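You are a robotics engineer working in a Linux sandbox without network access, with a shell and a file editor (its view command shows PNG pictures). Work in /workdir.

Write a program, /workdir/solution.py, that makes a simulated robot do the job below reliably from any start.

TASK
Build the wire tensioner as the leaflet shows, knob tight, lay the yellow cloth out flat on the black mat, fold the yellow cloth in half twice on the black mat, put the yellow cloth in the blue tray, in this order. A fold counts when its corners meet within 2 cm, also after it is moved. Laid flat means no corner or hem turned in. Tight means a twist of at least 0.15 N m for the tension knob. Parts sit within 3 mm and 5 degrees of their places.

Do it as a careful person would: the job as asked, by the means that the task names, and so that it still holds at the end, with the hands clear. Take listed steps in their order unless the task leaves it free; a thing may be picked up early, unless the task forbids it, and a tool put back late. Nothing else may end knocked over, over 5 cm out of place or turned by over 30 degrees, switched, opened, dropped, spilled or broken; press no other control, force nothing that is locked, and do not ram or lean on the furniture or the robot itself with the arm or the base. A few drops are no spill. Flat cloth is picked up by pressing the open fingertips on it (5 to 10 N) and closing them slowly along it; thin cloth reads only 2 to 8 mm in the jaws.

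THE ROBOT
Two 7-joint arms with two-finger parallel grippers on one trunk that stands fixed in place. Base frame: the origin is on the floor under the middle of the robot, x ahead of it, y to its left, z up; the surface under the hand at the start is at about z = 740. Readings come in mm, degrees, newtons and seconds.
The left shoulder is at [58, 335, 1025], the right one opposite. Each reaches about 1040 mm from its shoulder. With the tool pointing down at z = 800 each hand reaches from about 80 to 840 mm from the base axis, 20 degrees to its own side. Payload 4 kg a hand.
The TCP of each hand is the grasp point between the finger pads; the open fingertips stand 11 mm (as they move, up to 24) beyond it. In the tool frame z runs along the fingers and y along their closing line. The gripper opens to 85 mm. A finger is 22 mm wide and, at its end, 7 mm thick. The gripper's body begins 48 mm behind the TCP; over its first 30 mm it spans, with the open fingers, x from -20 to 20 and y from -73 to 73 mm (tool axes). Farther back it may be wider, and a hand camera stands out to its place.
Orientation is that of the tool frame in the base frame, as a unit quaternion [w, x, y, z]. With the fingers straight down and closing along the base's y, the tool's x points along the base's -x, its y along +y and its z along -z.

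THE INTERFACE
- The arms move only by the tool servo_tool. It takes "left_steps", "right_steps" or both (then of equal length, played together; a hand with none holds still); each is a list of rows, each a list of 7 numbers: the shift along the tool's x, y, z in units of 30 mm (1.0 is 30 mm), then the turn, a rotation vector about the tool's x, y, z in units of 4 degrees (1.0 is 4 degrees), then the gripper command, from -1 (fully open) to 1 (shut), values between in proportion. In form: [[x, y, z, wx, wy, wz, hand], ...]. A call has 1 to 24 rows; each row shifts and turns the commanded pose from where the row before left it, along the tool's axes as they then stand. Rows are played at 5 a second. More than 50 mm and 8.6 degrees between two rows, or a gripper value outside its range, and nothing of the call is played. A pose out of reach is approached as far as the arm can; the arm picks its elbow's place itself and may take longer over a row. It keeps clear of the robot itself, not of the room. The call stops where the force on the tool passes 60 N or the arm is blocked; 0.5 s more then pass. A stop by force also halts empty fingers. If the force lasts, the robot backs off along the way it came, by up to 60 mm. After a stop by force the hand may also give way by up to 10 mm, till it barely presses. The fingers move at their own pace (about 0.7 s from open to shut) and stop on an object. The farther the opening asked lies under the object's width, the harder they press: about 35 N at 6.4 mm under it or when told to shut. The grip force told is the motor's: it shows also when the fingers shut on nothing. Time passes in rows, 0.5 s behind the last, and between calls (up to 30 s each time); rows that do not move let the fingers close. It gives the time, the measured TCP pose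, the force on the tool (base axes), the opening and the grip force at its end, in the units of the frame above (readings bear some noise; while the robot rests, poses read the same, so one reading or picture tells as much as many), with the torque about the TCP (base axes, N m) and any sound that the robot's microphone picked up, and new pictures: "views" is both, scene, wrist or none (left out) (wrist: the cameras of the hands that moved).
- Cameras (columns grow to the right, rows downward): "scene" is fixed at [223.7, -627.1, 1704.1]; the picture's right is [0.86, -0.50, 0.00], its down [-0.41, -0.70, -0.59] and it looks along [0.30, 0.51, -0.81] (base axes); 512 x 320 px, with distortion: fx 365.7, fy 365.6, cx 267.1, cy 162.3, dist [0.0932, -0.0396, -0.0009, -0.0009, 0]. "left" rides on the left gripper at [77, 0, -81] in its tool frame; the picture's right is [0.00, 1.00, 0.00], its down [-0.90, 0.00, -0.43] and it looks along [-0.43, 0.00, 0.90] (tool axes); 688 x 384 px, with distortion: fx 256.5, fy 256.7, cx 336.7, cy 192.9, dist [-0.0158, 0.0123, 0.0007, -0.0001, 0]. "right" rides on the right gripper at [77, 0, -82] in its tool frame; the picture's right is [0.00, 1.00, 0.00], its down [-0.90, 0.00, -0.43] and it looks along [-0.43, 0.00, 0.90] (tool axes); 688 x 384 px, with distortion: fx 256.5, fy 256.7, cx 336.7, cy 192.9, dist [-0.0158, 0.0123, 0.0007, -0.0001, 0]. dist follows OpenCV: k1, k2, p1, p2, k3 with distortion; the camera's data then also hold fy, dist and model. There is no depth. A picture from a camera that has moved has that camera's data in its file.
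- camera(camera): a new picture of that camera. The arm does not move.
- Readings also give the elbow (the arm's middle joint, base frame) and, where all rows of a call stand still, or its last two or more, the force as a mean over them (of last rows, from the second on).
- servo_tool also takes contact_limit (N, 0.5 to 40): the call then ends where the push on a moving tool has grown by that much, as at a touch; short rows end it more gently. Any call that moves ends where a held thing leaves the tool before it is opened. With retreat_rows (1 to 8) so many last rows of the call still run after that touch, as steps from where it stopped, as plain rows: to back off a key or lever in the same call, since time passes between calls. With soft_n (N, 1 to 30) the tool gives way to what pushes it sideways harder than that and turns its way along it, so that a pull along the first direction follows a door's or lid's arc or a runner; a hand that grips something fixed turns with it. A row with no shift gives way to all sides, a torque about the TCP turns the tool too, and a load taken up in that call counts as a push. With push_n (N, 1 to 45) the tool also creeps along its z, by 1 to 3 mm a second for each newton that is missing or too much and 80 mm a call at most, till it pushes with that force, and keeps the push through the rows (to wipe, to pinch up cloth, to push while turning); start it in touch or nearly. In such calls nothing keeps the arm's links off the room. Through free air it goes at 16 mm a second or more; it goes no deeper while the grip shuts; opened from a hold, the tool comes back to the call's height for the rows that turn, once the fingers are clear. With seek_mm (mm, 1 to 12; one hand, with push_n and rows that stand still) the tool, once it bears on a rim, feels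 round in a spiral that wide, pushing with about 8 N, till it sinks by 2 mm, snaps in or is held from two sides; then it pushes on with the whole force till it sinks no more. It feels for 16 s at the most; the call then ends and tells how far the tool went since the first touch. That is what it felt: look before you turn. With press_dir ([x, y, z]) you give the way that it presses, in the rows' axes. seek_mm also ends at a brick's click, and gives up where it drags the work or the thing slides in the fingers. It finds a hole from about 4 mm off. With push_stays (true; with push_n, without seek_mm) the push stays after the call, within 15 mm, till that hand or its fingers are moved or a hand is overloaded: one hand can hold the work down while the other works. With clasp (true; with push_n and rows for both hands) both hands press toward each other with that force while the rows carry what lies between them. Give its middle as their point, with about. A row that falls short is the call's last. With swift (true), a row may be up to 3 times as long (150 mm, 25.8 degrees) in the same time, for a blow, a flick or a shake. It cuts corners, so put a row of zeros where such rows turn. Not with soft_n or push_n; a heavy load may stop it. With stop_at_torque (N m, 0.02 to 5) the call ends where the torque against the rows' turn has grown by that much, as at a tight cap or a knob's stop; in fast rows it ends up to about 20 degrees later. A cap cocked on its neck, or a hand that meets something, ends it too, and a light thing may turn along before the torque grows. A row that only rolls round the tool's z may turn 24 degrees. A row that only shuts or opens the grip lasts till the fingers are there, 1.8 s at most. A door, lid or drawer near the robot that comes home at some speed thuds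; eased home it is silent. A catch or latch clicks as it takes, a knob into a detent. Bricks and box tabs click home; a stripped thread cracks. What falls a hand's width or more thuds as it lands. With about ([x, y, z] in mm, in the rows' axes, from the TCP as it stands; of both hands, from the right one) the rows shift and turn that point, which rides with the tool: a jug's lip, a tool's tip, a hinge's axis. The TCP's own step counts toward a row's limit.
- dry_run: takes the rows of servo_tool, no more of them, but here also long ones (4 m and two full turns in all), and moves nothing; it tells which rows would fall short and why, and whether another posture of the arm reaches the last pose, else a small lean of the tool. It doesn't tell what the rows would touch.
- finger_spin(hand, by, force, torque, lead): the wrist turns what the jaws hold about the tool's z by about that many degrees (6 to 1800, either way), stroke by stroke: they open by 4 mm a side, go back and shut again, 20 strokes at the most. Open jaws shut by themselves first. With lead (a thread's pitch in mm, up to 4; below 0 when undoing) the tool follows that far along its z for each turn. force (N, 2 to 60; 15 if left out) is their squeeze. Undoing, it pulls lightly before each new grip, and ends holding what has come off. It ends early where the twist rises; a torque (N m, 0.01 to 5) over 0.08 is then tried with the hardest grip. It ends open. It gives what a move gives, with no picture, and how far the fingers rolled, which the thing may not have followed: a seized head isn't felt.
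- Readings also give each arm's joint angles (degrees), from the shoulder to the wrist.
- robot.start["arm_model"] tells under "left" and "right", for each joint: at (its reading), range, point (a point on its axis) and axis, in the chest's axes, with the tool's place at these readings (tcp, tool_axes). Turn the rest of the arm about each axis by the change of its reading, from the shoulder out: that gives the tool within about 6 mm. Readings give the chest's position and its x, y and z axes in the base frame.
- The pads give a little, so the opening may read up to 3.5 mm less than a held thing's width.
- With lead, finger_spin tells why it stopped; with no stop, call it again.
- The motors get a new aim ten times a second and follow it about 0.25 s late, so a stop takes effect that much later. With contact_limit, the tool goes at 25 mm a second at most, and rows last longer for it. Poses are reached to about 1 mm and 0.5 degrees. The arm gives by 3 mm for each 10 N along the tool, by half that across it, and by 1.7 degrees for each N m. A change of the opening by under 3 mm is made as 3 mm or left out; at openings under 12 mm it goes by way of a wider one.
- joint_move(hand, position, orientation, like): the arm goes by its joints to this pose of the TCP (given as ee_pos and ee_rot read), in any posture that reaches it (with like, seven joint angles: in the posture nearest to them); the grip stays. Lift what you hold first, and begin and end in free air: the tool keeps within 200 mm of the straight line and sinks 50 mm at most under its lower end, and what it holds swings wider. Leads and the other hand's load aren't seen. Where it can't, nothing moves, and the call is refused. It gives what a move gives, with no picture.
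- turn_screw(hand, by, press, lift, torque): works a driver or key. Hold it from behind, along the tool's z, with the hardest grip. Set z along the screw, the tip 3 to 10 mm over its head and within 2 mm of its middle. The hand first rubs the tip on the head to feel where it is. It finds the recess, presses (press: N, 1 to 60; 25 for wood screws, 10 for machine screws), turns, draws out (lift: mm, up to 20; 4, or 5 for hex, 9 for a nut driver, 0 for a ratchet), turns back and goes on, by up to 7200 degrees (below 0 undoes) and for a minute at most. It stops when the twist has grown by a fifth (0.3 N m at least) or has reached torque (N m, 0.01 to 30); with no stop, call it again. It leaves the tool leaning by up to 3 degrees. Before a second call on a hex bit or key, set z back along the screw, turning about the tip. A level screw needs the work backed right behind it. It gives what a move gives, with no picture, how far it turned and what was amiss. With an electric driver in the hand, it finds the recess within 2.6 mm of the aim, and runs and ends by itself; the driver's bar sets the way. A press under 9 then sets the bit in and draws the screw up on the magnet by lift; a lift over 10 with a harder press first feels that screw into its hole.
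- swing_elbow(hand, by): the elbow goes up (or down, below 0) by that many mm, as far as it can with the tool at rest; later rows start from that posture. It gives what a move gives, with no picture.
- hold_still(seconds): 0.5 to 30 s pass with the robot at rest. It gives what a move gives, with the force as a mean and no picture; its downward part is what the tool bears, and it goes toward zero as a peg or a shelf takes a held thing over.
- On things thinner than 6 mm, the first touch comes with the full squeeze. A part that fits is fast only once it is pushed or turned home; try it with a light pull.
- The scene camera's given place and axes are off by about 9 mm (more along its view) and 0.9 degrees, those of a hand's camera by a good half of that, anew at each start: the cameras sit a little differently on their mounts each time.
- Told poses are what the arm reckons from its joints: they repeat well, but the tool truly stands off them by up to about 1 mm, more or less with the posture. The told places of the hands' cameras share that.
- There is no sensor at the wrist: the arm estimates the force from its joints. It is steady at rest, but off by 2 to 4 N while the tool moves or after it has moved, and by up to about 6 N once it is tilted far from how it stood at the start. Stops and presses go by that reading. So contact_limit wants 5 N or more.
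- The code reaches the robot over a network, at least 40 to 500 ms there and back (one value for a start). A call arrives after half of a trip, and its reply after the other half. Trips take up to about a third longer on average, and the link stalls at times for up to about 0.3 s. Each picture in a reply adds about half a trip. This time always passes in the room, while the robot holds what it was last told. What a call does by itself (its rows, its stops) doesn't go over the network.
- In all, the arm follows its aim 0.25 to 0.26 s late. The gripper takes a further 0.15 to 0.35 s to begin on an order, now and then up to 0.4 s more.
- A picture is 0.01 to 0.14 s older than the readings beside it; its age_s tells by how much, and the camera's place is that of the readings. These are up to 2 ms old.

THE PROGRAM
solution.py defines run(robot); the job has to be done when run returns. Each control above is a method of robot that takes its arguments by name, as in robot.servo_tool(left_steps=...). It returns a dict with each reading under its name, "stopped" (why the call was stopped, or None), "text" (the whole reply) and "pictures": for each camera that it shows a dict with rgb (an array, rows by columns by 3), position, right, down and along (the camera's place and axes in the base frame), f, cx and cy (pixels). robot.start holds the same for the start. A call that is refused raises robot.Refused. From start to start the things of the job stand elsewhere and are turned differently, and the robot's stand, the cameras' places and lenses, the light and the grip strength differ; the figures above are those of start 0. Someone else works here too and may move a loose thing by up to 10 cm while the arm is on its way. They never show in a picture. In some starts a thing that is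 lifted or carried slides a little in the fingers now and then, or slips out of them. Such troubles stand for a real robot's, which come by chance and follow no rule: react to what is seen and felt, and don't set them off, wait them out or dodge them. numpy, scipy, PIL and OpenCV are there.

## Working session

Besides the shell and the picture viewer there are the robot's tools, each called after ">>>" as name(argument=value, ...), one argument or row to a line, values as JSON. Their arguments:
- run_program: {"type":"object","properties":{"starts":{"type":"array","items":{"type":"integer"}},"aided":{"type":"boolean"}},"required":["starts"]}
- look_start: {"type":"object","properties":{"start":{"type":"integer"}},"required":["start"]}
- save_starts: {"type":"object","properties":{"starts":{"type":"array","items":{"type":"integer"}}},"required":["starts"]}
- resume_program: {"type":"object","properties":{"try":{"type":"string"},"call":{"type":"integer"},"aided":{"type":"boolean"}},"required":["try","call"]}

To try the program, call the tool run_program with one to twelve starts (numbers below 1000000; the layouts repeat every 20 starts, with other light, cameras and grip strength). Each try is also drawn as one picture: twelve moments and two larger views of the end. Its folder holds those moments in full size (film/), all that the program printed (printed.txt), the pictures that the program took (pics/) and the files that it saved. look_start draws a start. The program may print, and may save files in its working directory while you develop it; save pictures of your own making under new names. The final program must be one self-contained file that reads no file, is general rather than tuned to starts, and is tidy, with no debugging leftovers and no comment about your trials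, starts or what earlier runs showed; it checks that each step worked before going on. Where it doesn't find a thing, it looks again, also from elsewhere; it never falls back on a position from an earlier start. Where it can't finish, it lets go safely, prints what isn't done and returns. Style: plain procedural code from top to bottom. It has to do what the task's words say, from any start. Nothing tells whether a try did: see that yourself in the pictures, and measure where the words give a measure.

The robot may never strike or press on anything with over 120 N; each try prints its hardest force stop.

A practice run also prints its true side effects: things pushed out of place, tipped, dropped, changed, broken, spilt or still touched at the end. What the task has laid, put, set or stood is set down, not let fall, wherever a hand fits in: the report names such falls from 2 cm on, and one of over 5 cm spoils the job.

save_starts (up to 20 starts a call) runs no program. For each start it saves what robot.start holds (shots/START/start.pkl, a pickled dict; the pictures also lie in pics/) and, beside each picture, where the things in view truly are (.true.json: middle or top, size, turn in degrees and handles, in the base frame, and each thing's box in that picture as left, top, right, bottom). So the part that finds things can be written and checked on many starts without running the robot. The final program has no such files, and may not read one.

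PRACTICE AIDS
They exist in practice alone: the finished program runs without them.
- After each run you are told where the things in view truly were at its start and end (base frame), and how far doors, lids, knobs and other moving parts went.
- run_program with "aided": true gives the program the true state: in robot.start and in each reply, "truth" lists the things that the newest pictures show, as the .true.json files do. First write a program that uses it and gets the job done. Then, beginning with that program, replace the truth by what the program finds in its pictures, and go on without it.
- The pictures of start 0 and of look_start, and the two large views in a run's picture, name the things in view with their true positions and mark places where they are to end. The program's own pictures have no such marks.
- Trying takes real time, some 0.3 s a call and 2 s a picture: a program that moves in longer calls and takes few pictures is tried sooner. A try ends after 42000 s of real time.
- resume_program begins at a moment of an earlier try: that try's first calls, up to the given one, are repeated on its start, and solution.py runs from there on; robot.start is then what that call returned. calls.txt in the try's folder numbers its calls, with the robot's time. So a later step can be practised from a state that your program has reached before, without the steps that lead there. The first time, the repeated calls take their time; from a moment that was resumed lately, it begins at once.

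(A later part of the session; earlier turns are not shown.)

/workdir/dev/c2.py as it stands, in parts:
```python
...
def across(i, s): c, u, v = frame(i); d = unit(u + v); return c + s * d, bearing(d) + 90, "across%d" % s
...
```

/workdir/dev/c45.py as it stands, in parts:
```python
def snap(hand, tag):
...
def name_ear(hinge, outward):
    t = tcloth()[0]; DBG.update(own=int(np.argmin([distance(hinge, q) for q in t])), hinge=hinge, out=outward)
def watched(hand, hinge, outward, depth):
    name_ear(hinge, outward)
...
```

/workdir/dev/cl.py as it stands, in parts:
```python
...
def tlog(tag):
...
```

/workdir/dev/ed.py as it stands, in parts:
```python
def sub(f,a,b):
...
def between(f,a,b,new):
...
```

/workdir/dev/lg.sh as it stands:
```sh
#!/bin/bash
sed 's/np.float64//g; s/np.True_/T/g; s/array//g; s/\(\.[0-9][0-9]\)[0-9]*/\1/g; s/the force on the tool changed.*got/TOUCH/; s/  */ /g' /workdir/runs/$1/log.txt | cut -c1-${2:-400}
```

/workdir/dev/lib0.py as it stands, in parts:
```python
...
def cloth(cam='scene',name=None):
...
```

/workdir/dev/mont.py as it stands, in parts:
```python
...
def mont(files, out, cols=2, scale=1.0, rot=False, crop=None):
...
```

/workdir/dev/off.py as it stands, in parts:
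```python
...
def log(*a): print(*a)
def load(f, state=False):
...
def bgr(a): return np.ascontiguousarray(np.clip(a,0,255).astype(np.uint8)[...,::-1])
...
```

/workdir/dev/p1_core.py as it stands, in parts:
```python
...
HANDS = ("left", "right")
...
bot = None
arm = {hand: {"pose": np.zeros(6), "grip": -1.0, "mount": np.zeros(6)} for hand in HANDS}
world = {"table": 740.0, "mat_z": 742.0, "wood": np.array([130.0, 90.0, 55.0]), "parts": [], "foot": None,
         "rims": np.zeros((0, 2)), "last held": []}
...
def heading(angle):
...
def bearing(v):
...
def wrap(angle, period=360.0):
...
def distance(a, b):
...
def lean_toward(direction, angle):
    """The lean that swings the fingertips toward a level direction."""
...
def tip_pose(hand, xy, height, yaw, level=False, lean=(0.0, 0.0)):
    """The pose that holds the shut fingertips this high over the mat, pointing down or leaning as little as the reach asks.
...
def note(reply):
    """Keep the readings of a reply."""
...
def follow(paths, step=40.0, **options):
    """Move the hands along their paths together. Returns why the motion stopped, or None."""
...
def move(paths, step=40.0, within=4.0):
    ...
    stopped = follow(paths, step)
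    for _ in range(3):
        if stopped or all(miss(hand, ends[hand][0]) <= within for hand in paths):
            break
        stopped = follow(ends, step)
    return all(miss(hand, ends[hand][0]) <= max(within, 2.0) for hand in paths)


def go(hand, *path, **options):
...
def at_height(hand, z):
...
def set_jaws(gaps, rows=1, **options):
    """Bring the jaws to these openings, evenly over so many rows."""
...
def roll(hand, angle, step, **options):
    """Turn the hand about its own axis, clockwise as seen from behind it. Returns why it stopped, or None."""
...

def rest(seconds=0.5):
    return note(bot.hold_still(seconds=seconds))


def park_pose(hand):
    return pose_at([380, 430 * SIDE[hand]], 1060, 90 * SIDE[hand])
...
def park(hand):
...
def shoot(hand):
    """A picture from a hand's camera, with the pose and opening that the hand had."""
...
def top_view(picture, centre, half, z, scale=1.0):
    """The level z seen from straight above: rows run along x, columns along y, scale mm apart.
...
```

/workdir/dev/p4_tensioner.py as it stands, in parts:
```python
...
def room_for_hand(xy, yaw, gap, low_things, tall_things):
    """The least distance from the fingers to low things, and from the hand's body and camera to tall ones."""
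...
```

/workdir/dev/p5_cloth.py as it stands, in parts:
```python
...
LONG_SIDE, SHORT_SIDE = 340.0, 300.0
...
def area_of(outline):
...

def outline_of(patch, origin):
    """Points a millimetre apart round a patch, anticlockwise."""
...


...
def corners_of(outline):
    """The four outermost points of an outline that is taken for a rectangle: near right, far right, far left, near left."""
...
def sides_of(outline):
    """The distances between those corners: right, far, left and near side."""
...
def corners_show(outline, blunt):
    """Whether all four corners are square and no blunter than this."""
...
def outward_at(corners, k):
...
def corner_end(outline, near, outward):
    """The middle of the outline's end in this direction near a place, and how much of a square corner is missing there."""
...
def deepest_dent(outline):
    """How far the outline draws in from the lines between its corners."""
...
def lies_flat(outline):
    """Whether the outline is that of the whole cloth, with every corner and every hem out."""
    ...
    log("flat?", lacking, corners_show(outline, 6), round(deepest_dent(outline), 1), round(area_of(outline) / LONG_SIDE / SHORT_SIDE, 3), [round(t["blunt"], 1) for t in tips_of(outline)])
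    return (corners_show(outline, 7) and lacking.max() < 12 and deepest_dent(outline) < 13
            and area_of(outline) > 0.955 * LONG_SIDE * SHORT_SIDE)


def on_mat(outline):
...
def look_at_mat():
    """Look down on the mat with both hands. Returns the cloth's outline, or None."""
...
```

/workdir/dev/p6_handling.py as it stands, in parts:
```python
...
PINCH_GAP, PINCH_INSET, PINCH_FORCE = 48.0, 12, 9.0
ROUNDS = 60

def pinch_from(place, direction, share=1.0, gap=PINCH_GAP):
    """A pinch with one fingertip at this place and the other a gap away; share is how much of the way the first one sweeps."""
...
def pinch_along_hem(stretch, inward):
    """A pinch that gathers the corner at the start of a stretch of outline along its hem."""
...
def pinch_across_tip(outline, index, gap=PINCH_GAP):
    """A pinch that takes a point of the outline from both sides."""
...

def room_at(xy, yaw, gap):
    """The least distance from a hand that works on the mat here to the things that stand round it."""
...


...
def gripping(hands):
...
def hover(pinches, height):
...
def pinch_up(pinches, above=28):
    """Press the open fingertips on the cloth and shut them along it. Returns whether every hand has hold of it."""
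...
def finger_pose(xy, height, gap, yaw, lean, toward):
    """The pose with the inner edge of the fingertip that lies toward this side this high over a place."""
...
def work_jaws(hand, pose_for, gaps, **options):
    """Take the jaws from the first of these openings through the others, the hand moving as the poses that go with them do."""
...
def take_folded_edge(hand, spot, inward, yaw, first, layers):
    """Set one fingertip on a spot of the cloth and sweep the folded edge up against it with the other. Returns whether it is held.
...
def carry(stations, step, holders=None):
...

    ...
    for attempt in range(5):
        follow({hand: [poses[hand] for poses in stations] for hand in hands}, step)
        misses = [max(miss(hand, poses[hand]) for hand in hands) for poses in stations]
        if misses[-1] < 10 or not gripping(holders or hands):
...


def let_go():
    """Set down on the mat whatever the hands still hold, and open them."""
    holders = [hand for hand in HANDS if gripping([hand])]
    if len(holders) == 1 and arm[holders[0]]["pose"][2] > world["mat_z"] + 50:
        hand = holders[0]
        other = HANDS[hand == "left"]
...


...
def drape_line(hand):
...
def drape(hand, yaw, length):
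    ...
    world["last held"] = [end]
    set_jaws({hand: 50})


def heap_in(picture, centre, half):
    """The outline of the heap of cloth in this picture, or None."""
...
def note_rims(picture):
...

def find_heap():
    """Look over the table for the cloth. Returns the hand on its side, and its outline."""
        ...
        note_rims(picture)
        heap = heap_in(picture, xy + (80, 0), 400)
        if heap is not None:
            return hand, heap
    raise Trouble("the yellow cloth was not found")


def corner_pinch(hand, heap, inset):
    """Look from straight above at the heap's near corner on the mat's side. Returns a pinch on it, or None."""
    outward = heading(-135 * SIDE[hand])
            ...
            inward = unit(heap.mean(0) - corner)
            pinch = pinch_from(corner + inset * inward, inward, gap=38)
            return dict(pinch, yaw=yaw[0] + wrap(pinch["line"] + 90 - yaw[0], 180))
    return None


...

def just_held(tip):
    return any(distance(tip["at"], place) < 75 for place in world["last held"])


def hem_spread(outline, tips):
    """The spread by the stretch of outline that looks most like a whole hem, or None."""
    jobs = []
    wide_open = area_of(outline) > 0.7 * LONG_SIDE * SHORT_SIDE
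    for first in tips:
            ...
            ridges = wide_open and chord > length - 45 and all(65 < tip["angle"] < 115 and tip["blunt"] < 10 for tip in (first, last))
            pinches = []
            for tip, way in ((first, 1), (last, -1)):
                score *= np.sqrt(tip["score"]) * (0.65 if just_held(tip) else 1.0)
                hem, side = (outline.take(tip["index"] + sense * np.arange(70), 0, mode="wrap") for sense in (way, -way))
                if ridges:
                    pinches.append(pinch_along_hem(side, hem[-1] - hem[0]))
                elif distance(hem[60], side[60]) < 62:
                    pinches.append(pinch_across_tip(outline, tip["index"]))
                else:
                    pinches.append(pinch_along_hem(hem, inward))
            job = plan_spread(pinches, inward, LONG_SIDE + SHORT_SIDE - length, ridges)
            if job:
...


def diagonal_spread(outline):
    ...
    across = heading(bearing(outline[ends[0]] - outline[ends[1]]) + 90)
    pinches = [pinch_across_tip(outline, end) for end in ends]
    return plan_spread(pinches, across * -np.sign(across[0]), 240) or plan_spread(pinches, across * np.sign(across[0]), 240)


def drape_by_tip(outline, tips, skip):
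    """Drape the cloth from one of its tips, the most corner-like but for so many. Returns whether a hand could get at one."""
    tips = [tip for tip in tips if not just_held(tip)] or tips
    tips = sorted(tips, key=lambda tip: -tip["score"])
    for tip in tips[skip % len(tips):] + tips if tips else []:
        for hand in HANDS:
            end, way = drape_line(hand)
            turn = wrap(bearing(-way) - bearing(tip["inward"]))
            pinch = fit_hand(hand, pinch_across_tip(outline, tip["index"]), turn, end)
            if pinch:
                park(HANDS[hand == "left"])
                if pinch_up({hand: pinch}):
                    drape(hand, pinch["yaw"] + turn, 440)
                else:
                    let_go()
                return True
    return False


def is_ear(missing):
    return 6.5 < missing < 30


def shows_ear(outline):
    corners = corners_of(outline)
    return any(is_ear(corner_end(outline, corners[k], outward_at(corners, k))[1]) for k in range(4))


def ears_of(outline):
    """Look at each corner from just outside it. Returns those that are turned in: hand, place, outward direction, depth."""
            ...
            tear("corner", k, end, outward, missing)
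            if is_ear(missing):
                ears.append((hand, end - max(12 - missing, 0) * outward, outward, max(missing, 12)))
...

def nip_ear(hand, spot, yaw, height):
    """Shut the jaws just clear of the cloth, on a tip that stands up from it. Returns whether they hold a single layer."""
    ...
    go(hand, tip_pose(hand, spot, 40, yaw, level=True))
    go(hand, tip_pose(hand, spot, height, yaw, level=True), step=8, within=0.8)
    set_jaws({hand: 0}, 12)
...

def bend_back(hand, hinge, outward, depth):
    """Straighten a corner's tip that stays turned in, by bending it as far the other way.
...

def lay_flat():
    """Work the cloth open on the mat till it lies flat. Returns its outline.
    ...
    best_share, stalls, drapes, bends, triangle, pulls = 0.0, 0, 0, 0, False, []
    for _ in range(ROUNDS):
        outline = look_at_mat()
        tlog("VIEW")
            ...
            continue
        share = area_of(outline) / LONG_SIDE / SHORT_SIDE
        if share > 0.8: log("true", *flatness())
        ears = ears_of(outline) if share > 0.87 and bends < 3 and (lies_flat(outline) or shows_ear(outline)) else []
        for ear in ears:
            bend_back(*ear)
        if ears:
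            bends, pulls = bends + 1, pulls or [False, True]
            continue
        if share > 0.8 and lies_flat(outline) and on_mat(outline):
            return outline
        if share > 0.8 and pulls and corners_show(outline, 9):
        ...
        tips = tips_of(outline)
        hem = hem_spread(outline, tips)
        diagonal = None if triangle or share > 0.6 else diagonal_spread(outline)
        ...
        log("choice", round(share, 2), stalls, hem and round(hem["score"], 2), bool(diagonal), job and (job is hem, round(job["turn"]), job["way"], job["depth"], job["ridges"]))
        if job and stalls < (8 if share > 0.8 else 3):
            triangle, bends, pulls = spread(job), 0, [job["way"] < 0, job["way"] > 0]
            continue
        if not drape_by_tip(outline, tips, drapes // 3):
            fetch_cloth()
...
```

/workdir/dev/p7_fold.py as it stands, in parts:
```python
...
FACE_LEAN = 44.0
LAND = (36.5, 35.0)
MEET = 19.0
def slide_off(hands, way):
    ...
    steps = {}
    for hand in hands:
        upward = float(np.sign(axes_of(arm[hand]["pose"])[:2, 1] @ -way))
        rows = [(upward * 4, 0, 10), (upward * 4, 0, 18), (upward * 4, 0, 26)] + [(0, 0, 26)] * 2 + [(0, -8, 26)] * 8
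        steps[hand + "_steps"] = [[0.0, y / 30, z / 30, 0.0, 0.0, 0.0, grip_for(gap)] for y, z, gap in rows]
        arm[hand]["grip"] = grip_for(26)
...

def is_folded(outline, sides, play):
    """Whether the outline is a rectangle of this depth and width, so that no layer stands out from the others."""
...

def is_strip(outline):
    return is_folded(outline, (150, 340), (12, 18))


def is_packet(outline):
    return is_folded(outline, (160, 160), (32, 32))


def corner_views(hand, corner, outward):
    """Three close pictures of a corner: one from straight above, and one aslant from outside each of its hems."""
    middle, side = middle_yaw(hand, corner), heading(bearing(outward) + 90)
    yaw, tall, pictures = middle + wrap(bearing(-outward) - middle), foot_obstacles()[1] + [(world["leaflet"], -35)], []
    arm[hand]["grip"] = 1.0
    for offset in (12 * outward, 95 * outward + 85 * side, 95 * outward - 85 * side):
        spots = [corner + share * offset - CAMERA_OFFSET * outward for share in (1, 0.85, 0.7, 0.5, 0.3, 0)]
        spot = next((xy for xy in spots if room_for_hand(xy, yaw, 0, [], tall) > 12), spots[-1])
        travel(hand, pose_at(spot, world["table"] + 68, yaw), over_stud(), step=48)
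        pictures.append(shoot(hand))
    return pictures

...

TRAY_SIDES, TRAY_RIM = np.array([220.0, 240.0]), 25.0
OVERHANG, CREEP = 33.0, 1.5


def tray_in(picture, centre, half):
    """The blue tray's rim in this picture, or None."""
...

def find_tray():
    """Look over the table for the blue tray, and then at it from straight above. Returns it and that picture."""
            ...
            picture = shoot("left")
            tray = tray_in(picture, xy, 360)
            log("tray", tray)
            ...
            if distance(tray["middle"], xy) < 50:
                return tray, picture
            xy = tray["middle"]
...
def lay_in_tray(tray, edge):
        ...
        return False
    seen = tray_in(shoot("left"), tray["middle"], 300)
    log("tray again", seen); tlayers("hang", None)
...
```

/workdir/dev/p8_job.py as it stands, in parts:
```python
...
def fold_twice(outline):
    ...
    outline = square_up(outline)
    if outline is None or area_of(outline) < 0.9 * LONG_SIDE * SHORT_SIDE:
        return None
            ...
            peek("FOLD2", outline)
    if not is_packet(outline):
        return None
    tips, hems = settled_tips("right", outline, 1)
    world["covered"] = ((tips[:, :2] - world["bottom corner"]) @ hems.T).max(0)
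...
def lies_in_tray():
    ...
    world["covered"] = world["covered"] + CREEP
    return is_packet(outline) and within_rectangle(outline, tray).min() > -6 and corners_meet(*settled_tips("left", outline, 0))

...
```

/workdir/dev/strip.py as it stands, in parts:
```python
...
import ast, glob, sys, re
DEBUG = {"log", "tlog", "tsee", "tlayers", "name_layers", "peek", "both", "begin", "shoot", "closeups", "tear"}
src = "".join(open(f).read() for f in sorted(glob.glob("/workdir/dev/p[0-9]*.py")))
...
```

```bash
cd /workdir/dev; cat off.py | head -40; sed -n 15,26p p1_core.py; cat > t_tub.py <<'EOF'
exec(open('/workdir/dev/off.py').read())
def tub_in(picture, centre, half):
    rgb, valid, origin = top_view(picture, centre, half, world["table"] + 40, 2.0)
    red, _, blue = np.moveaxis(np.log(blur(rgb, 0.8) + 4), -1, 0)
    wooden = valid & (red - blue > 0.2)
    pale = valid & (blue > np.median(blue[wooden]) + TH) & (red > np.median(red[wooden]) - TR)
    labels, count = ndimage.label(closed(pale, 2))
    out=[]
    for label in range(1, count + 1):
        if (labels==label).sum()<100: continue
        r = rectangle_of(labels == label, origin, 2.0); out.append(r)
        if np.abs(np.sort(r["sides"]) - (150,170)).max() < 25: return r
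for TH,TR in ((0.45,0.15),(0.45,0.3),(0.35,0.2),(0.55,0.1)):
  res=[];bad=[]
  for d in sorted(glob.glob('/workdir/runs/10[1457]_*'))+sorted(glob.glob('/workdir/runs/076_*')):
    for f in sorted(glob.glob(d+'/s*find_heap.png'))[:1]:
        p=load(f,True); world.update(p['world']) if 'world' in p else None
        if 'white tub' not in p['truth']: continue
        t=p['truth']['white tub'][0]; c=np.array(t['centre'][:2])
        r=tub_in(p,c,300); tr=tray_in(p,c,400)
        if r is None or tr is None: bad.append((f[14:28],r is None,tr is None)); continue
        res.append([*(r['middle']-c),*np.sort(r['sides']),wrap(r['yaw']-t['yaw'],90)])
  res=np.array(res); print(TH,TR,len(res),res.mean(0).round(1),res.min(0).round(),res.max(0).round(),bad)
EOF
python3 t_tub.py
```

```text
# offline helpers: exec(open('/workdir/dev/off.py').read())
import glob, pickle, os, sys, time
sys.path.insert(0,'/workdir/dev')
for _f in sorted(glob.glob('/workdir/dev/p[0-9]*.py')): exec(compile(open(_f).read(),_f,'exec'))
from mont import mont
np.set_printoptions(precision=2, suppress=True, linewidth=200)
def log(*a): print(*a)
def load(f, state=False):
    f=f[:-4]; d=pickle.load(open(f+'.pkl','rb')); p=d['pic']; p['rgb']=np.ascontiguousarray(cv2.imread(f+'.png')[...,::-1]); p['truth']=d['truth']; p['file']=f
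    if state: arm.update(d['arm']); world.update(d['world'])
    return p
def pics(run, pat, state=False): return [load(f,state) for f in sorted(glob.glob(f'/workdir/runs/{run}/s[0-9]*{pat}*.png'))]
def bgr(a): return np.ascontiguousarray(np.clip(a,0,255).astype(np.uint8)[...,::-1])
import json
def start_pic(i,h='right'):
    s=pickle.load(open(f'/workdir/shots/{i}/start.pkl','rb')); p=dict(s['pictures'][h]); p.update(hand=h,gap=85.,file=f'shots/{i}')
    T={}
    for x in json.load(open(f'/workdir/shots/{i}/pics/000_{h}.true.json'))['things']: T.setdefault(x['name'],[]).append(x)
    p['truth']=T; return p
def calib(r):
    for h in HANDS: arm[h]['mount']=np.zeros(6)
    world['mat']=find_mat(pics(r,'wide'))
    for h in HANDS: arm[h]['mount']=fit_mount(pics(r,h[0]+'_cal')+pics(r,h[0]+'_wide'))[0]
def fused(P, z=742.5, half=290, scale=1.0):
    c=world['mat']['middle']; out=0; tot=0
    for p in P:
        rgb,v,o=top_view(p,c,half,z,scale); g=o+scale*np.moveaxis(np.indices(v.shape),0,-1)
        w=v*np.exp(-np.linalg.norm(g-p['position'][:2],axis=-1)/3).astype(np.float64); out=out+rgb*w[...,None]; tot=tot+w
    im=bgr(out/(tot[...,None]+1e-300))
    T=[p['truth']['yellow cloth'][0] for p in P if 'yellow cloth' in p['truth']]
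    if T:
        for i,k in enumerate(T[-1]['own_corners']):
            q=((np.array(k[:2])-o)/scale)[::-1].round().astype(int); cv2.circle(im,tuple(map(int,q)),4,(255,0,255),1); cv2.putText(im,str(i),(int(q[0])+5,int(q[1])),0,0.45,(255,255,0),1)
        cv2.putText(im,P[0]['file'].split('runs/')[1][:16]+' %.2f'%T[-1]['lies_open'],(3,14),0,0.5,(0,255,255),1)
    return im,o
CAMERA_OFFSET = 77.0
SHOULDER = {hand: np.array([58.0, 335.0 * SIDE[hand], 1025.0]) for hand in HANDS}
WRIST_BEHIND_TCP, WRIST_NEAREST, WRIST_REACH = 310.0, 268.0, 728.0

bot = None
arm = {hand: {"pose": np.zeros(6), "grip": -1.0, "mount": np.zeros(6)} for hand in HANDS}
world = {"table": 740.0, "mat_z": 742.0, "wood": np.array([130.0, 90.0, 55.0]), "parts": [], "foot": None,
         "rims": np.zeros((0, 2)), "last held": []}


class Trouble(Exception):
    """A step that could not be done."""
0.45 0.15 34 [ -4.1   0.7 161.5 173.9   0.1] [ -7.  -1. 156. 172.  -1.] [ -2.   2. 167. 179.   1.] [('101_start84/s0', False, True), ('104_start90/s0', False, True), ('104_start92/s0', False, True), ('104_start93/s0', False, True), ('105_start100/s', False, True), ('105_start104/s', False, True), ('105_start110/s', False, True), ('107_start104/s', False, True), ('107_start93/s0', False, True), ('076_start70/s0', False, True), ('076_start73/s0', False, True)]
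0.45 0.3 34 [-109.6    7.5  154.3  175.     3.9] [-245.  -20.  126.  152.  -17.] [ -2.  60. 170. 194.  39.] [('101_start84/s0', False, True), ('104_start90/s0', False, True), ('104_start92/s0', False, True), ('104_start93/s0', False, True), ('105_start100/s', False, True), ('105_start104/s', False, True), ('105_start110/s', False, True), ('107_start104/s', False, True), ('107_start93/s0', False, True), ('076_start70/s0', False, True), ('076_start73/s0', False, True)]
0.35 0.2 34 [-16.5  13.7 161.9 175.4   0.3] [-222.   -1.  138.  172.  -12.] [ -1. 234. 168. 189.  25.] [('101_start84/s0', False, True), ('104_start90/s0', False, True), ('104_start92/s0', False, True), ('104_start93/s0', False, True), ('105_start100/s', False, True), ('105_start104/s', False, True), ('105_start110/s', False, True), ('107_start104/s', False, True), ('107_start93/s0', False, True), ('076_start70/s0', False, True), ('076_start73/s0', False, True)]
0.55 0.1 33 [ -4.2   0.6 160.8 173.    0. ] [ -7.  -1. 156. 170.  -0.] [ -2.   2. 166. 177.   1.] [('101_start84/s0', False, True), ('104_start90/s0', False, True), ('104_start92/s0', False, True), ('104_start93/s0', False, True), ('104_start96/s0', True, False), ('105_start100/s', False, True), ('105_start104/s', False, True), ('105_start110/s', False, True), ('107_start104/s', False, True), ('107_start93/s0', False, True), ('076_start70/s0', False, True), ('076_start73/s0', False, True)]
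```

```bash
cd /workdir/dev; cat > t2.py <<'EOF'
exec(open('/workdir/dev/off.py').read())
ims=[]
for d in ('101_start84','104_start90','104_start92','104_start93','105_start100','076_start70'):
    f=sorted(glob.glob('/workdir/runs/'+d+'/s*find_heap.png'))[0]; p=load(f,True); c=np.array(p['truth']['blue tray'][0]['centre'][:2])
    rgb, valid, origin = top_view(p, c, 300, world["table"] + TRAY_RIM, 2.0)
    red, _, blue = np.moveaxis(np.log(blur(rgb, 0.8) + 4), -1, 0)
    wooden = valid & (red - blue > 0.2)
    m=closed(opened(valid & (blue - red > np.median((blue - red)[wooden]) + 0.78), 1), 5)
    im=bgr(rgb*(0.5+0.5*valid[...,None])); cv2.drawContours(im,cv2.findContours(np.uint8(m),cv2.RETR_LIST,cv2.CHAIN_APPROX_NONE)[0],-1,(0,0,255),1); ims.append(im)
mont(ims,'/workdir/tmp/m.png',3)
EOF
python3 t2.py
```

```text
(no output)
```

View /workdir/tmp/m.png

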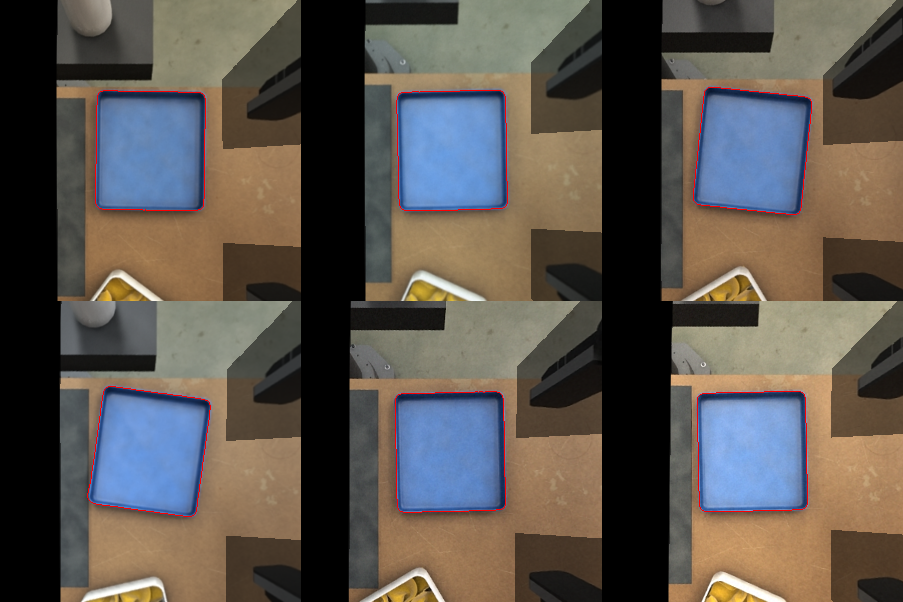

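```bash
cd /workdir/dev; for s in 100 101 102 104 107 108 110; do ./lg.sh 105_start$s 150 | grep -A2 "FOLD2" | grep -E "folded" | tail -n 9 | awk 'NR%2==0' | sed "s/^/$s /"; done; ./lg.sh 105_start104 150 | grep -E "FOLD2"; ./lg.sh 105_start107 150 | grep -E "FOLD2"; cat vw2.py | head -20
```

```text
100 [773|1421|s101] folded? [ 8.8 -208. 5.6 -204.9] 0.45 6.7 False
100 [1353|2474|s180] folded? [ -6. -183.7 8.6 -171.2] 0.52 2.0 True
100 [1802|3272|s229] folded? [ 0.3 -181.5 6.5 -184.6] 0.51 3.5 False
101 [808|1562|s103] folded? [ 1. -175.8 1.3 -167.1] 0.51 3.4 True
102 [998|1628|s120] folded? [ -0.2 -184.8 5.7 -169.9] 0.52 1.0 True
104 [1087|1679|s165] folded? [ -26.9 -177.9 3.7 -159. ] 0.51 6.2 False
104 [1426|2351|s200] folded? [ 1.5 -171. 0.5 -171. ] 0.52 4.6 True
107 [711|1190|s105] folded? [ -26.7 -171.2 -0.1 -165.4] 0.52 -0.0 False
107 [1643|2915|s205] folded? [ -10.9 -179.3 -0.9 -177.5] 0.51 -0.0 False
108 [841|1509|s114] folded? [ 0.3 -172.8 6.5 -159. ] 0.54 4.6 True
110 [843|1454|s117] folded? [ -5.6 -184.7 2.3 -171.4] 0.51 0.6 False
[1087|1679|s165] FOLD2 [592, -16, 743] [[0, -5, 1], [-7, 12, 7], [-4, -3, 15]] tip [[107, 310, -252], [109, 295, -244]] max 19 open 0.28 top 773.0 gap
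[1426|2351|s200] FOLD2 [600, 10, 743] [[6, 7, 4], [3, -10, 2], [5, -11, 3]] tip [[107, 273, -256], [109, 272, -255]] max 18 open 0.28 top 769.0 gap [8
[711|1190|s105] FOLD2 [609, -74, 743] [[-4, -5, 2], [-11, 17, 0], [-12, -1, 4]] tip [[13, 311, -259], [12, 292, -255]] max 24 open 0.28 top 780.0 gap 
[1643|2915|s205] FOLD2 [617, -67, 743] [[0, -3, 1], [-7, 9, 1], [-18, 0, 5]] tip [[26, 295, -258], [15, 286, -254]] max 19 open 0.28 top 780.0 gap [85
# vw2.py cols size RUN:first-last[:filter] ...
exec(open('/workdir/dev/off.py').read())
cols=int(sys.argv[1]); S=int(sys.argv[2]); ims=[]
for spec in sys.argv[3:]:
  run,rng,*only=spec.split(':'); a,b=map(int,rng.split('-'))
  F=[f for f in sorted(glob.glob(f'/workdir/runs/{run}/s[0-9]*.png')) if a<=int(os.path.basename(f)[1:4])<=b and (not only or any(o in os.path.basename(f) for o in only))]
  k=0
  while k<len(F):
    f=F[k]
    if 'l_look_at_mat' in f and k+1<len(F):
        ims.append(fused([load(f,True),load(F[k+1],True)],half=250,scale=500/(S-1))[0][:S,:S]); k+=2; continue
    im=cv2.imread(f); h,w=im.shape[:2]; im=cv2.resize(im[:,(w-h)//2:(w+h)//2],(S,S),interpolation=cv2.INTER_AREA)
    cv2.putText(im,run.split('start')[-1]+' '+os.path.basename(f)[:-4],(3,14),0,0.5,(0,255,255),1); ims.append(im); k+=1
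mont(ims,'/workdir/tmp/m.png',cols)
```

```bash
cd /workdir/dev; ./lg.sh 105_start104 150 | grep  "s165\] folded";  ./lg.sh 105_start107 150 | grep  "s105\] folded"; python3 vw2.py 4 320 105_start104:164-165 105_start107:104-105 105_start107:204-205 105_start100:100-101
```

```text
[1087|1679|s165] folded? [ -26.9 -177.9 3.7 -159. ] 0.51 6.2 False
[1087|1679|s165] folded? [ -26.9 -177.9 3.7 -159. ] 0.51 6.2 False
[1087|1679|s165] folded? [-36.9 2.1 -6.3 21. ] 1.03 6.2 False
[711|1190|s105] folded? [ -26.7 -171.2 -0.1 -165.4] 0.52 -0.0 False
[711|1190|s105] folded? [ -26.7 -171.2 -0.1 -165.4] 0.52 -0.0 False
[711|1190|s105] folded? [-36.7 8.8 -10.1 14.6] 1.03 -0.0 False
```

View /workdir/tmp/m.png

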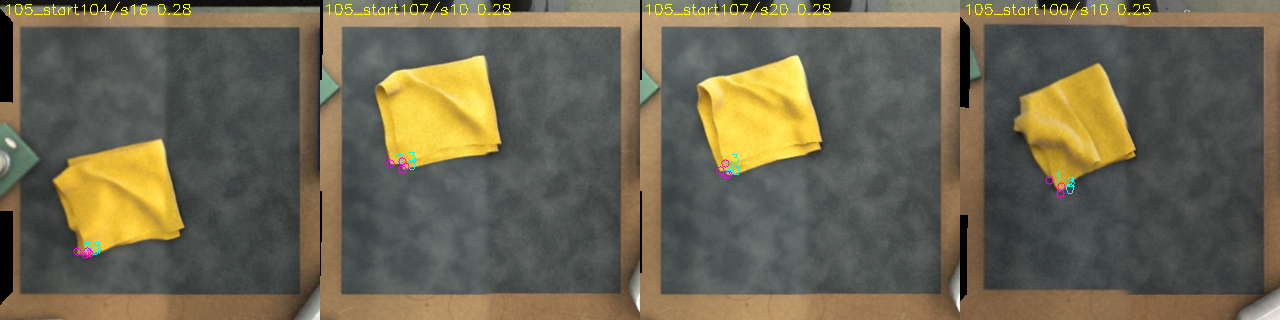

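```bash
cd /workdir/runs; for d in 104* 105* 101*; do grep -A1 "\] TRAY" $d/log.txt | sed 's/.*max \([0-9]*\).*/\1/; s/.*folded? \[.*\] \([0-9.]*\) .*/a\1/' | grep -v "^--" | cut -c1-12| tr '\n' ' '; grep -A2 "\] TRAY" $d/log.txt | grep folded | sed 's/.*folded? \[.*\] \([0-9.]*\) .*/a\1/' | tr '\n' ' '; echo -n "| "; done; echo; for d in 104* 105*; do grep -A3 "\] FOLD2" $d/log.txt | sed 's/.*max \([0-9]*\).*/\1/; s/.*folded? \[.*\] \([0-9.]*\) .*/a\1/' | grep -E "^[0-9]|^a(1|0.[6-9])" | tr '\n' ' '; echo -n "| "; done; grep -n "rims" /workdir/dev/p*.py
```

```text
20 [772|1439|s1 15 [1179|2297|s a0.908 a0.994 | 139 [785|1525|s1 23 [1232|2485|s a1.089 a0.999 | 96 [889|1724|s1 16 [1596|2963|s a0.991 a0.936 | 61 [825|1553|s1 a0.983 | 22 [1512|2767|s a0.907 | 11 [1299|2463|s a0.984 | 21 [1539|3014|s a0.945 | | | 30 [1306|2215|s 14 [2146|3634|s a0.963 a0.947 | 16 [827|1588|s1 19 [1214|2311|s a0.987 a0.983 | 14 [929|1855|s1 16 [1405|2761|s a0.92 a0.873 | 71 [860|1588|s1 10 [1887|3437|s a1.043 a0.99 | 10 [894|1714|s1 a0.932 | 13 [1118|1857|s a0.905 | | | | | | 22 [925|1666|s1 a1.006 | | 9 [930|1624|s1 a0.941 | | 36 [753|1457|s1 14 [1138|2170|s a0.998 a0.955 | 19 [1291|2369|s a1.004 | 27 [925|1739|s1 25 [1411|2642|s a0.992 a0.884 | 22 [983|1896|s1 a0.959 | | 32 [865|1610|s1 15 [1353|2475|s a0.967 a0.99 | | 13 [948|1855|s1 a0.999 | 28 [843|1469|s1 16 [1277|2214|s a0.901 a1.025 | | 18 [1386|2356|s 26 [1766|2972|s a0.946 a0.958 | | 
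14 a1.017 11 a1.0 | 18 a1.064 19 a1.008 | 13 a1.061 13 a1.011 | 17 a1.076 | 29 a0.973 16 a1.025 | 30 a1.029 14 a1.046 | 52 a1.001 16 a1.074 | 58 a1.019 | | 23 a1.035 17 a1.037 | 21 a1.004 18 a1.032 | 10 a1.052 14 a1.025 | 27 a0.914 20 a1.045 11 a1.021 | 13 a1.029 | 20 a1.046 | | 19 a1.032 18 a1.054 | | | 24 a1.038 19 a1.016 | 17 a1.094 | | 10 a1.024 | | /workdir/dev/p1_core.py:22:         "rims": np.zeros((0, 2)), "last held": []}
/workdir/dev/p6_handling.py:33:    return room_for_hand(xy, yaw, gap, low + [(world["rims"], 8)], tall + [(world["leaflet"], -35)])
/workdir/dev/p6_handling.py:176:def note_rims(picture):
/workdir/dev/p6_handling.py:182:    world["rims"] = np.vstack([world["rims"], points[within_rectangle(on_table, world["mat"]) < -8]])
/workdir/dev/p6_handling.py:193:        note_rims(picture)
/workdir/dev/p7_fold.py:347:    world["rims"] = np.vstack([world["rims"], edge + np.arange(-300, 300, 5)[:, None] * left])
```

```bash
cd /workdir/dev; sed -n '/^def tip_pose/,/^def note/p' p1_core.py; cat > e10.py <<'EOF'
from ed import *
f='p6_handling.py'
sub('p1_core.py','''def rest(seconds=0.5):
    return note(bot.hold_still(seconds=seconds))


''','')
sub('p1_core.py','"last held": []}','"last held": [], "rounds": 0}')
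sub(f,'ROUNDS = 60','ROUNDS = 200')
sub(f,'''def room_at(xy''','''def pinches_at(outline, index):
    """The ways to pinch a tip of the outline: along the hem that follows it or the one before it, and across it if it is narrow."""
    hems = [outline.take(index + sense * np.arange(70), 0, mode="wrap") for sense in (1, -1)]
    if distance(hems[0][60], hems[1][60]) < 62:
        return [pinch_across_tip(outline, index)] * 2
    return [pinch_along_hem(hem, heading(bearing(hem[60] - hem[0]) + turn)) for hem, turn in zip(hems, (90, -90))]


def room_at(xy''')
sub(f,'''        follow({hand: [poses[hand] for poses in stations] for hand in hands}, step)
''','''        stopped = follow({hand: [poses[hand] for poses in stations] for hand in hands}, step) or ""
        if "left the tool" in stopped:
            set_jaws({hand: 32 for hand in hands if HANDS[hand == "left"] + " hand" not in stopped or len(hands) == 1})
''')
between(f,'def note_rims(picture):','def find_heap','''def box_in(picture, name, centre, half):
    """The rim of the blue tray or of the white tub in this picture, or None."""
    sides, height = BOXES[name]
    rgb, valid, origin = top_view(picture, centre, half, world["table"] + height, 2.0)
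    red, _, blue = np.moveaxis(np.log(blur(rgb, 0.8) + 4), -1, 0)
    wooden = valid & (red - blue > 0.2)
    if not wooden.any():
        return None
    red, blue = red - np.median(red[wooden]), blue - np.median(blue[wooden])
    pale, bluish = valid & (blue > 0.47) & (red > -0.12), valid & (blue - red > 0.78)
    labels, count = ndimage.label(closed(opened(bluish, 1), 5) if name == "tray" else closed(pale, 2))
    for label in range(1, count + 1):
        box = rectangle_of(labels == label, origin, 2.0)
        if np.abs(np.sort(box["sides"]) - sides).max() < 25:
            return box
    return None


def note_rim(box):
    """Add a box's rim to the things that the fingers keep off."""
    if box is not None:
        corners = cv2.boxPoints((tuple(box["middle"]), tuple(box["sides"]), box["yaw"]))
        world["rims"] = np.vstack([world["rims"], *np.linspace(corners, np.roll(corners, 1, 0), 60)])


''')
sub(f,'''        note_rims(picture)
        heap = heap_in(picture, xy + (80, 0), 400)
        if heap is not None:
''','''        heap = heap_in(picture, xy + (80, 0), 400)
        note_rim(box_in(picture, "tray", xy, 400))
        if heap is not None:
            note_rim(box_in(picture, "tub", heap.mean(0), 220))
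''')
sub(f,'''ROUNDS = 200
''','''ROUNDS = 200
BOXES = {"tray": ((220, 240), 25), "tub": ((150, 170), 40)}
''')
sub(f,'''    """Look from straight above at the heap's near corner on the mat's side. Returns a pinch on it, or None."""''','''    """Look from straight above at the heap's near corner on the mat's side. Returns a pinch there, clear of all rims, or None."""''')
sub(f,'''            pinch = pinch_from(corner + inset * inward, inward, gap=38)
''','''            pinch = max((pinch_from(corner + on * inward, inward) for on in range(inset, inset + 140, 4)),
                        key=lambda p: min(room_for_hand(p["at"], p["line"] + 90, p["gap"] + 16, [(world["rims"], 0)], []), 4))
            log("inset", inset, round(distance(pinch["at"], corner) - 24))
''')
sub(f,'''                set_jaws({hand: 50})
                return
''','''                set_jaws({hand: 50})
                world["last held"] = [end]
                return
''')
sub(f,'''            pinches = []
            for tip, way in ((first, 1), (last, -1)):
                score *= np.sqrt(tip["score"]) * (0.65 if just_held(tip) else 1.0)
                hem, side = (outline.take(tip["index"] + sense * np.arange(70), 0, mode="wrap") for sense in (way, -way))
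                if ridges:
                    pinches.append(pinch_along_hem(side, hem[-1] - hem[0]))
                elif distance(hem[60], side[60]) < 62:
                    pinches.append(pinch_across_tip(outline, tip["index"]))
                else:
                    pinches.append(pinch_along_hem(hem, inward))
''','''            for tip in (first, last):
                score *= np.sqrt(tip["score"]) * (0.65 ** (1 + stalls) if from_last_hold(tip) < 75 else 1.0)
            pinches = [pinches_at(outline, first["index"])[bool(ridges)], pinches_at(outline, last["index"])[not ridges]]
''')
sub(f,'def hem_spread(outline, tips):\n    """The spread by the stretch of outline that looks most like a whole hem, or None."""',
 'def hem_spread(outline, tips, stalls):\n    """The spread by the stretch of outline that looks most like a whole hem, or None.\n\n    The more rounds have brought no gain, the more it shuns the corners that were held last."""')
sub(f,'''def just_held(tip):
    return any(distance(tip["at"], place) < 75 for place in world["last held"])
''','''def from_last_hold(tip):
    return min((distance(tip["at"], place) for place in world["last held"]), default=LONG_SIDE)
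''')
sub(f,'''    pinches = [pinch_across_tip(outline, end) for end in ends]
    return plan_spread(pinches, across * -np.sign(across[0]), 240) or plan_spread(pinches, across * np.sign(across[0]), 240)
''','''    pairs = list(zip(pinches_at(outline, ends[0]), pinches_at(outline, ends[1])))
    jobs = (plan_spread(pair, sense * np.sign(across[0]) * across, 240) for sense in (-1, 1) for pair in pairs)
    return next(filter(None, jobs), None)
''')
between(f,'def drape_by_tip','def is_ear','''def drape_by_tip(outline, tips, skip):
    """Drape the cloth from a tip that is corner-like and far from its last hold, passing over so many of the best.

    Returns whether a hand could get at one."""
    tips = sorted(tips, key=lambda tip: -tip["score"] * from_last_hold(tip) ** 6)
    for tip, hand in product(tips[skip:] + tips, HANDS):
        end, way = drape_line(hand)
        turn = wrap(bearing(-way) - bearing(tip["inward"]))
        for pinch in filter(None, (fit_hand(hand, pinch, turn, end) for pinch in pinches_at(outline, tip["index"]))):
            park(HANDS[hand == "left"])
            if pinch_up({hand: pinch}):
                drape(hand, pinch["yaw"] + turn, 440)
            else:
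                let_go()
            return True
    return False


''')
sub(f,'''def is_ear(missing):
    return 6.5 < missing < 30


''','')
sub(f,'any(is_ear(corner_end(outline, corners[k], outward_at(corners, k))[1]) for k in range(4))','any(6.5 < corner_end(outline, corners[k], outward_at(corners, k))[1] < 30 for k in range(4))')
sub(f,'def ears_of(outline):','def ears_of(outline, least):')
sub(f,'if is_ear(missing):','if least < missing < 30:')
sub(f,'def nip_ear(hand, spot, yaw, height):','def nip_ear(hand, spot, yaw):')
sub(f,'tip_pose(hand, spot, height, yaw, level=True), step=8, within=0.8','tip_pose(hand, spot, 3.5, yaw, level=True), step=8, within=0.8')
between(f,'def bend_back','def lay_flat','''def bend_back(hand, hinge, outward, depth, may_stand):
    """Straighten a corner's tip that stays turned in, by bending it as far the other way.

    A tip that does not stand up lies underneath. It is first brought to the top by turning the whole corner over."""
    pinch = fit_hand(hand, {"at": hinge, "line": bearing(outward), "gap": 56}, 0, hinge - 135 * outward)
    park(HANDS[hand == "left"])
    if pinch is None or not hover({hand: pinch}, 40):
        log("no room for ear")
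        return
    yaw, wide = pinch["yaw"], depth + 24
    name_ear(hinge, outward)

    def along(*stations):
        return carry([{hand: tip_pose(hand, hinge - back * outward, height, yaw, height < 10, lean_toward(outward, lean))}
                      for back, height, lean in stations], 10)

    def jaws(gaps, outer_share, sink=0.0):
        lean = arm[hand]["pose"][4:]
        work_jaws(hand, lambda gap: finger_pose(hinge + outer_share * gap * outward, -sink * gap, gap, yaw, lean, outward), gaps)

    if may_stand and nip_ear(hand, hinge, yaw):
        along((10, 25, 0), (45, 42, 0), (85, 20, 0), (92, 6, 0))
        along((80, 28, 0), (45, 42, -10), (16, 28, -25))
    else:
        set_jaws({hand: 56})
        if take_folded_edge(hand, hinge - (depth + 10) * outward, -outward, yaw, wide, 1):
            snap(hand, "taken")
            along((depth + 25, 30, 0), (depth + 54, 36, 0), (depth + 98, 8, 0))
            jaws([0, 15, wide, wide, wide], 0, 3 / wide)
            snap(hand, "opened")
            jaws([*np.linspace(wide, 0, 12), 0, 0], 0.75)
            log("nip", arm[hand]["gap"]); snap(hand, "nipped")
            if gripping([hand]):
                along((110, 35, 0), (55, 45, 0), (8, 20, 0), (0, 4, 0))
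    jaws([0, 15, 30, 45, 45], 1)
    go(hand, at_height(hand, arm[hand]["pose"][2] + 35), step=10)
    snap(hand, "risen")


''')
sub(f,'''    for _ in range(ROUNDS):
        outline = look_at_mat()''','''    while world["rounds"] < ROUNDS:
        world["rounds"] += 1
        outline = look_at_mat()''')
sub(f,'''        ears = ears_of(outline) if share > 0.87 and bends < 3 and (lies_flat(outline) or shows_ear(outline)) else []
        for ear in ears:
            bend_back(*ear)
        if ears:
            bends, pulls = bends + 1, pulls or [False, True]
            continue
        if share > 0.8 and lies_flat(outline) and on_mat(outline):
''','''        ears = ears_of(outline, 9.5 if pulls and share < 0.97 else 6.5) if share > 0.87 and (lies_flat(outline) or shows_ear(outline)) else []
        if ears and bends < 4:
            for ear in ears:
                bend_back(*ear, bends % 2 == 0)
            bends, pulls = bends + 1, pulls or [False, True]
            continue
        if share > 0.8 and not ears and lies_flat(outline) and on_mat(outline):
''')
sub(f,'hem = hem_spread(outline, tips)','hem = hem_spread(outline, tips, stalls)')
sub(f,'stalls < (8 if share > 0.8 else 3)','stalls < (6 if share > 0.8 else 3)')
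sub(f,'drape_by_tip(outline, tips, drapes // 3)','drape_by_tip(outline, tips, drapes % 4 // 3)')
g='p7_fold.py'
between(g,'def tray_in','def find_tray','')
sub(g,'TRAY_SIDES, TRAY_RIM = np.array([220.0, 240.0]), 25.0\n','')
sub(g,'tray = tray_in(picture, xy, 360)','tray = box_in(picture, "tray", xy, 360)')
sub(g,'''                return tray, picture''','''                note_rim(tray)
                return tray, picture''')
sub(g,'tray_in(shoot("left"), tray["middle"], 300)','box_in(shoot("left"), "tray", tray["middle"], 300)')
sub(g,'LAND = (36.5, 35.0)','LAND = (36.5, 38.0)')
between(g,'def is_folded','def corner_views','''def is_strip(outline):
    """Whether the outline is that of the cloth folded once, with no layer standing out from the other."""
    if outline is None:
        return False
    log("folded?", sides_of(outline) - (150, 340, 150, 340), round(area_of(outline) / 51000, 3))
    off = np.abs(sides_of(outline) - 2 * (SHORT_SIDE / 2, LONG_SIDE))
    return np.all(off < 2 * (12, 18)) and 0.43 < share_of(outline) < 0.6


def is_packet(outline, least):
    """Whether the outline is that of the cloth folded twice, and covers at least this share of the open cloth."""
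    if outline is None:
        return False
    sides = cv2.minAreaRect(np.float32(outline))[1]
    log("packet?", np.round(sides), round(share_of(outline), 3))
    return 135 < min(sides) and max(sides) < 205 and least < share_of(outline) < 0.3


''')
sub('p5_cloth.py','''def outline_of(''','''def share_of(outline):
    """How much of the open cloth's area the outline takes in."""
    return area_of(outline) / LONG_SIDE / SHORT_SIDE


def outline_of(''')
sub('p5_cloth.py','''    return (corners_show(outline, 7) and lacking.max() < 12 and deepest_dent(outline) < 13
            and area_of(outline) > 0.955 * LONG_SIDE * SHORT_SIDE)''','''    return corners_show(outline, 7) and lacking.max() < 12 and deepest_dent(outline) < 13 and share_of(outline) > 0.955''')
sub(f,'area_of(outline) > 0.7 * LONG_SIDE * SHORT_SIDE','share_of(outline) > 0.7')
sub(f,'share = area_of(outline) / LONG_SIDE / SHORT_SIDE','share = share_of(outline)')
j='p8_job.py'
sub(j,'area_of(outline) < 0.9 * LONG_SIDE * SHORT_SIDE','share_of(outline) < 0.9')
sub(j,'''    if not is_packet(outline):
        return None
''','''    if not is_packet(outline, 0.238):
        return None
''')
sub(j,'return is_packet(outline) and','return is_packet(outline, 0.213) and')
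sub(j,'''        let_go()
    return look_at_mat()''','''        let_go()
    outline = look_at_mat()
    if outline is not None:
        world["last held"] = [corners_of(outline)[3]]
    return outline''')
EOF
python3 e10.py; head -14 p1_core.py; cat ed.py; grep -n "s029\|^1[0-9][0-9] " ../runs/107_start104/calls.txt | head -3; awk '$2>128 && $2<141' ../runs/107_start104/calls.txt; cat st.py
```

```text
def tip_pose(hand, xy, height, yaw, level=False, lean=(0.0, 0.0)):
    """The pose that holds the shut fingertips this high over the mat, pointing down or leaning as little as the reach asks.

    If level, the tool leans only about its closing line, so that both fingertips stay equally high."""
    near = distance(xy, SHOULDER[hand]) < WRIST_NEAREST
    toward = (xy[:2] - SHOULDER[hand][:2]) * (-1 if near else 1)
    if level:
        toward = heading(yaw) * np.copysign(1, heading(yaw) @ toward)
    for angle in range(0, 26 if level else 56, 2):
        pose = pose_at(xy, world["mat_z"] + height + 0.18 * angle + 0.14 * np.hypot(*lean), yaw, lean_toward(toward, angle) + lean)
        pose[:3] -= tip_reach(0) * axes_of(pose)[:, 2]
        if reaches(hand, pose, WRIST_NEAREST * near):
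            break
    return pose


# ---------------------------------------------------------------- motion

def note(reply):
"""Build the wire tensioner, lay the cloth out flat, fold it twice and put it in the tray.

Lengths are in mm, angles in degrees and forces in newtons, all in the base frame.
A pose is [x, y, z, yaw, lean about x, lean about y]; all angles zero is fingers straight down.
"""
import cv2
import numpy as np
from scipy import ndimage
from scipy.optimize import least_squares
from scipy.spatial.transform import Rotation

HANDS = ("left", "right")
SIDE = {"left": 1, "right": -1}
DOWN = np.diag([-1.0, 1.0, -1.0])
def sub(f,a,b):
    s=open(f).read(); assert s.count(a)==1,(f,a,s.count(a)); open(f,'w').write(s.replace(a,b))
def between(f,a,b,new):
    s=open(f).read(); i=s.index(a); j=s.index(b,i) if b else len(s); open(f,'w').write(s[:i]+new+s[j:])
100:100 193.2 s servo_tool
101:101 193.4 s camera
102:102 195.8 s servo_tool
66 131.6 s servo_tool
67 131.8 s camera
68 132.1 s camera
69 134.8 s servo_tool
70 135.0 s camera
71 135.3 s camera
72 139.1 s servo_tool
73 139.2 s camera
74 139.6 s camera
# st.py RUN sNNN [RUN sNNN ...]: states for resume_program, chosen by the robot's time
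import sys,glob,pickle,base64
S={}
for run,s in zip(sys.argv[1::2],sys.argv[2::2]):
    f=glob.glob(f'/workdir/runs/{run}/{s}*.pkl')[0]; d=pickle.load(open(f,'rb'))
    S[d['time']]=(d['arm'],d['world'])
    L=[l.split() for l in open(f'/workdir/runs/{run}/calls.txt') if l[0].isdigit()]
    print(run,d['time'],[l[:3] for l in L if abs(float(l[1])-d['time'])<0.7])
open('/workdir/dev/state.py','w').write('''
def restore(robot):
    import base64
    begin(robot); S = pickle.loads(base64.b64decode(%r))
    t = rest()["time_s"]; a, w = S[min(S, key=lambda k: 0.2 * abs(k - t) + miss("left", S[k][0]["left"]["pose"]))]
    for h in HANDS: arm[h].update(a[h])
    world.update(w); rest()
'''%base64.b64encode(pickle.dumps(S)))
```

```bash
cd /workdir/dev; cat ../runs/*/log.txt | grep -o "stopped in row [0-9]*[^:]*: the held thing[^;]*" | sed 's/row [0-9]*/row N/' | sort | uniq -c; python3 - <<'EOF'
from ed import *
f='p6_handling.py'
sub(f,'''        if "left the tool" in stopped:
            set_jaws({hand: 32 for hand in hands if HANDS[hand == "left"] + " hand" not in stopped or len(hands) == 1})
''','''        for hand in hands:
            if "left the tool" in stopped and hand + " hand" in stopped:
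                set_jaws({hand: 33})
''')
sub('p1_core.py','import cv2\n','from itertools import product\n\nimport cv2\n')
sub('p8_job.py','''    outline = look_at_mat()
    if outline is not None:
        world["last held"] = [corners_of(outline)[3]]
    return outline''','''    return look_at_mat()''')
sub('p8_job.py','''    for _ in range(3):
        if is_strip(outline):
''','''    for _ in range(3):
        if is_strip(outline):
            world["last held"] = [corners_of(outline)[[0, 3]].mean(0)]
''')
s=open('c45.py').read(); s=s[:s.index('def watched')]
open('cl.py','a').write('def rest(seconds=0.5):\n    return note(bot.hold_still(seconds=seconds))\n'+s)
EOF
cat > c47.py <<'EOF'
def run(robot):
    restore(robot)
    outline = look_at_mat(); tlog("VIEW")
    for ear in ears_of(outline, 9.5): bend_back(*ear, True)
    outline = look_at_mat(); tlog("VIEW"); ears_of(outline, 9.5)
EOF
python3 st.py 107_start104 s024; ./go.sh c47.py 'V=0'; python3 strip.py
```

```text
    108 stopped in row N (left hand): the held thing left the tool
     70 stopped in row N (right hand): the held thing left the tool
107_start104 131.6 [['66', '131.6', 's'], ['67', '131.8', 's'], ['68', '132.1', 's']]
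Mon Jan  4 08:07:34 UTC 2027
undefined: ['name_ear', 'snap']
unused: []
long lines: [222, 877, 1513, 1758, 1918, 2026, 2097, 2144] lines 2251
```

```bash
cd /workdir/dev; sed -i 's/"closeups", "tear"}/"closeups", "tear", "snap", "name_ear"}/' strip.py
```

```text
(no output)
```

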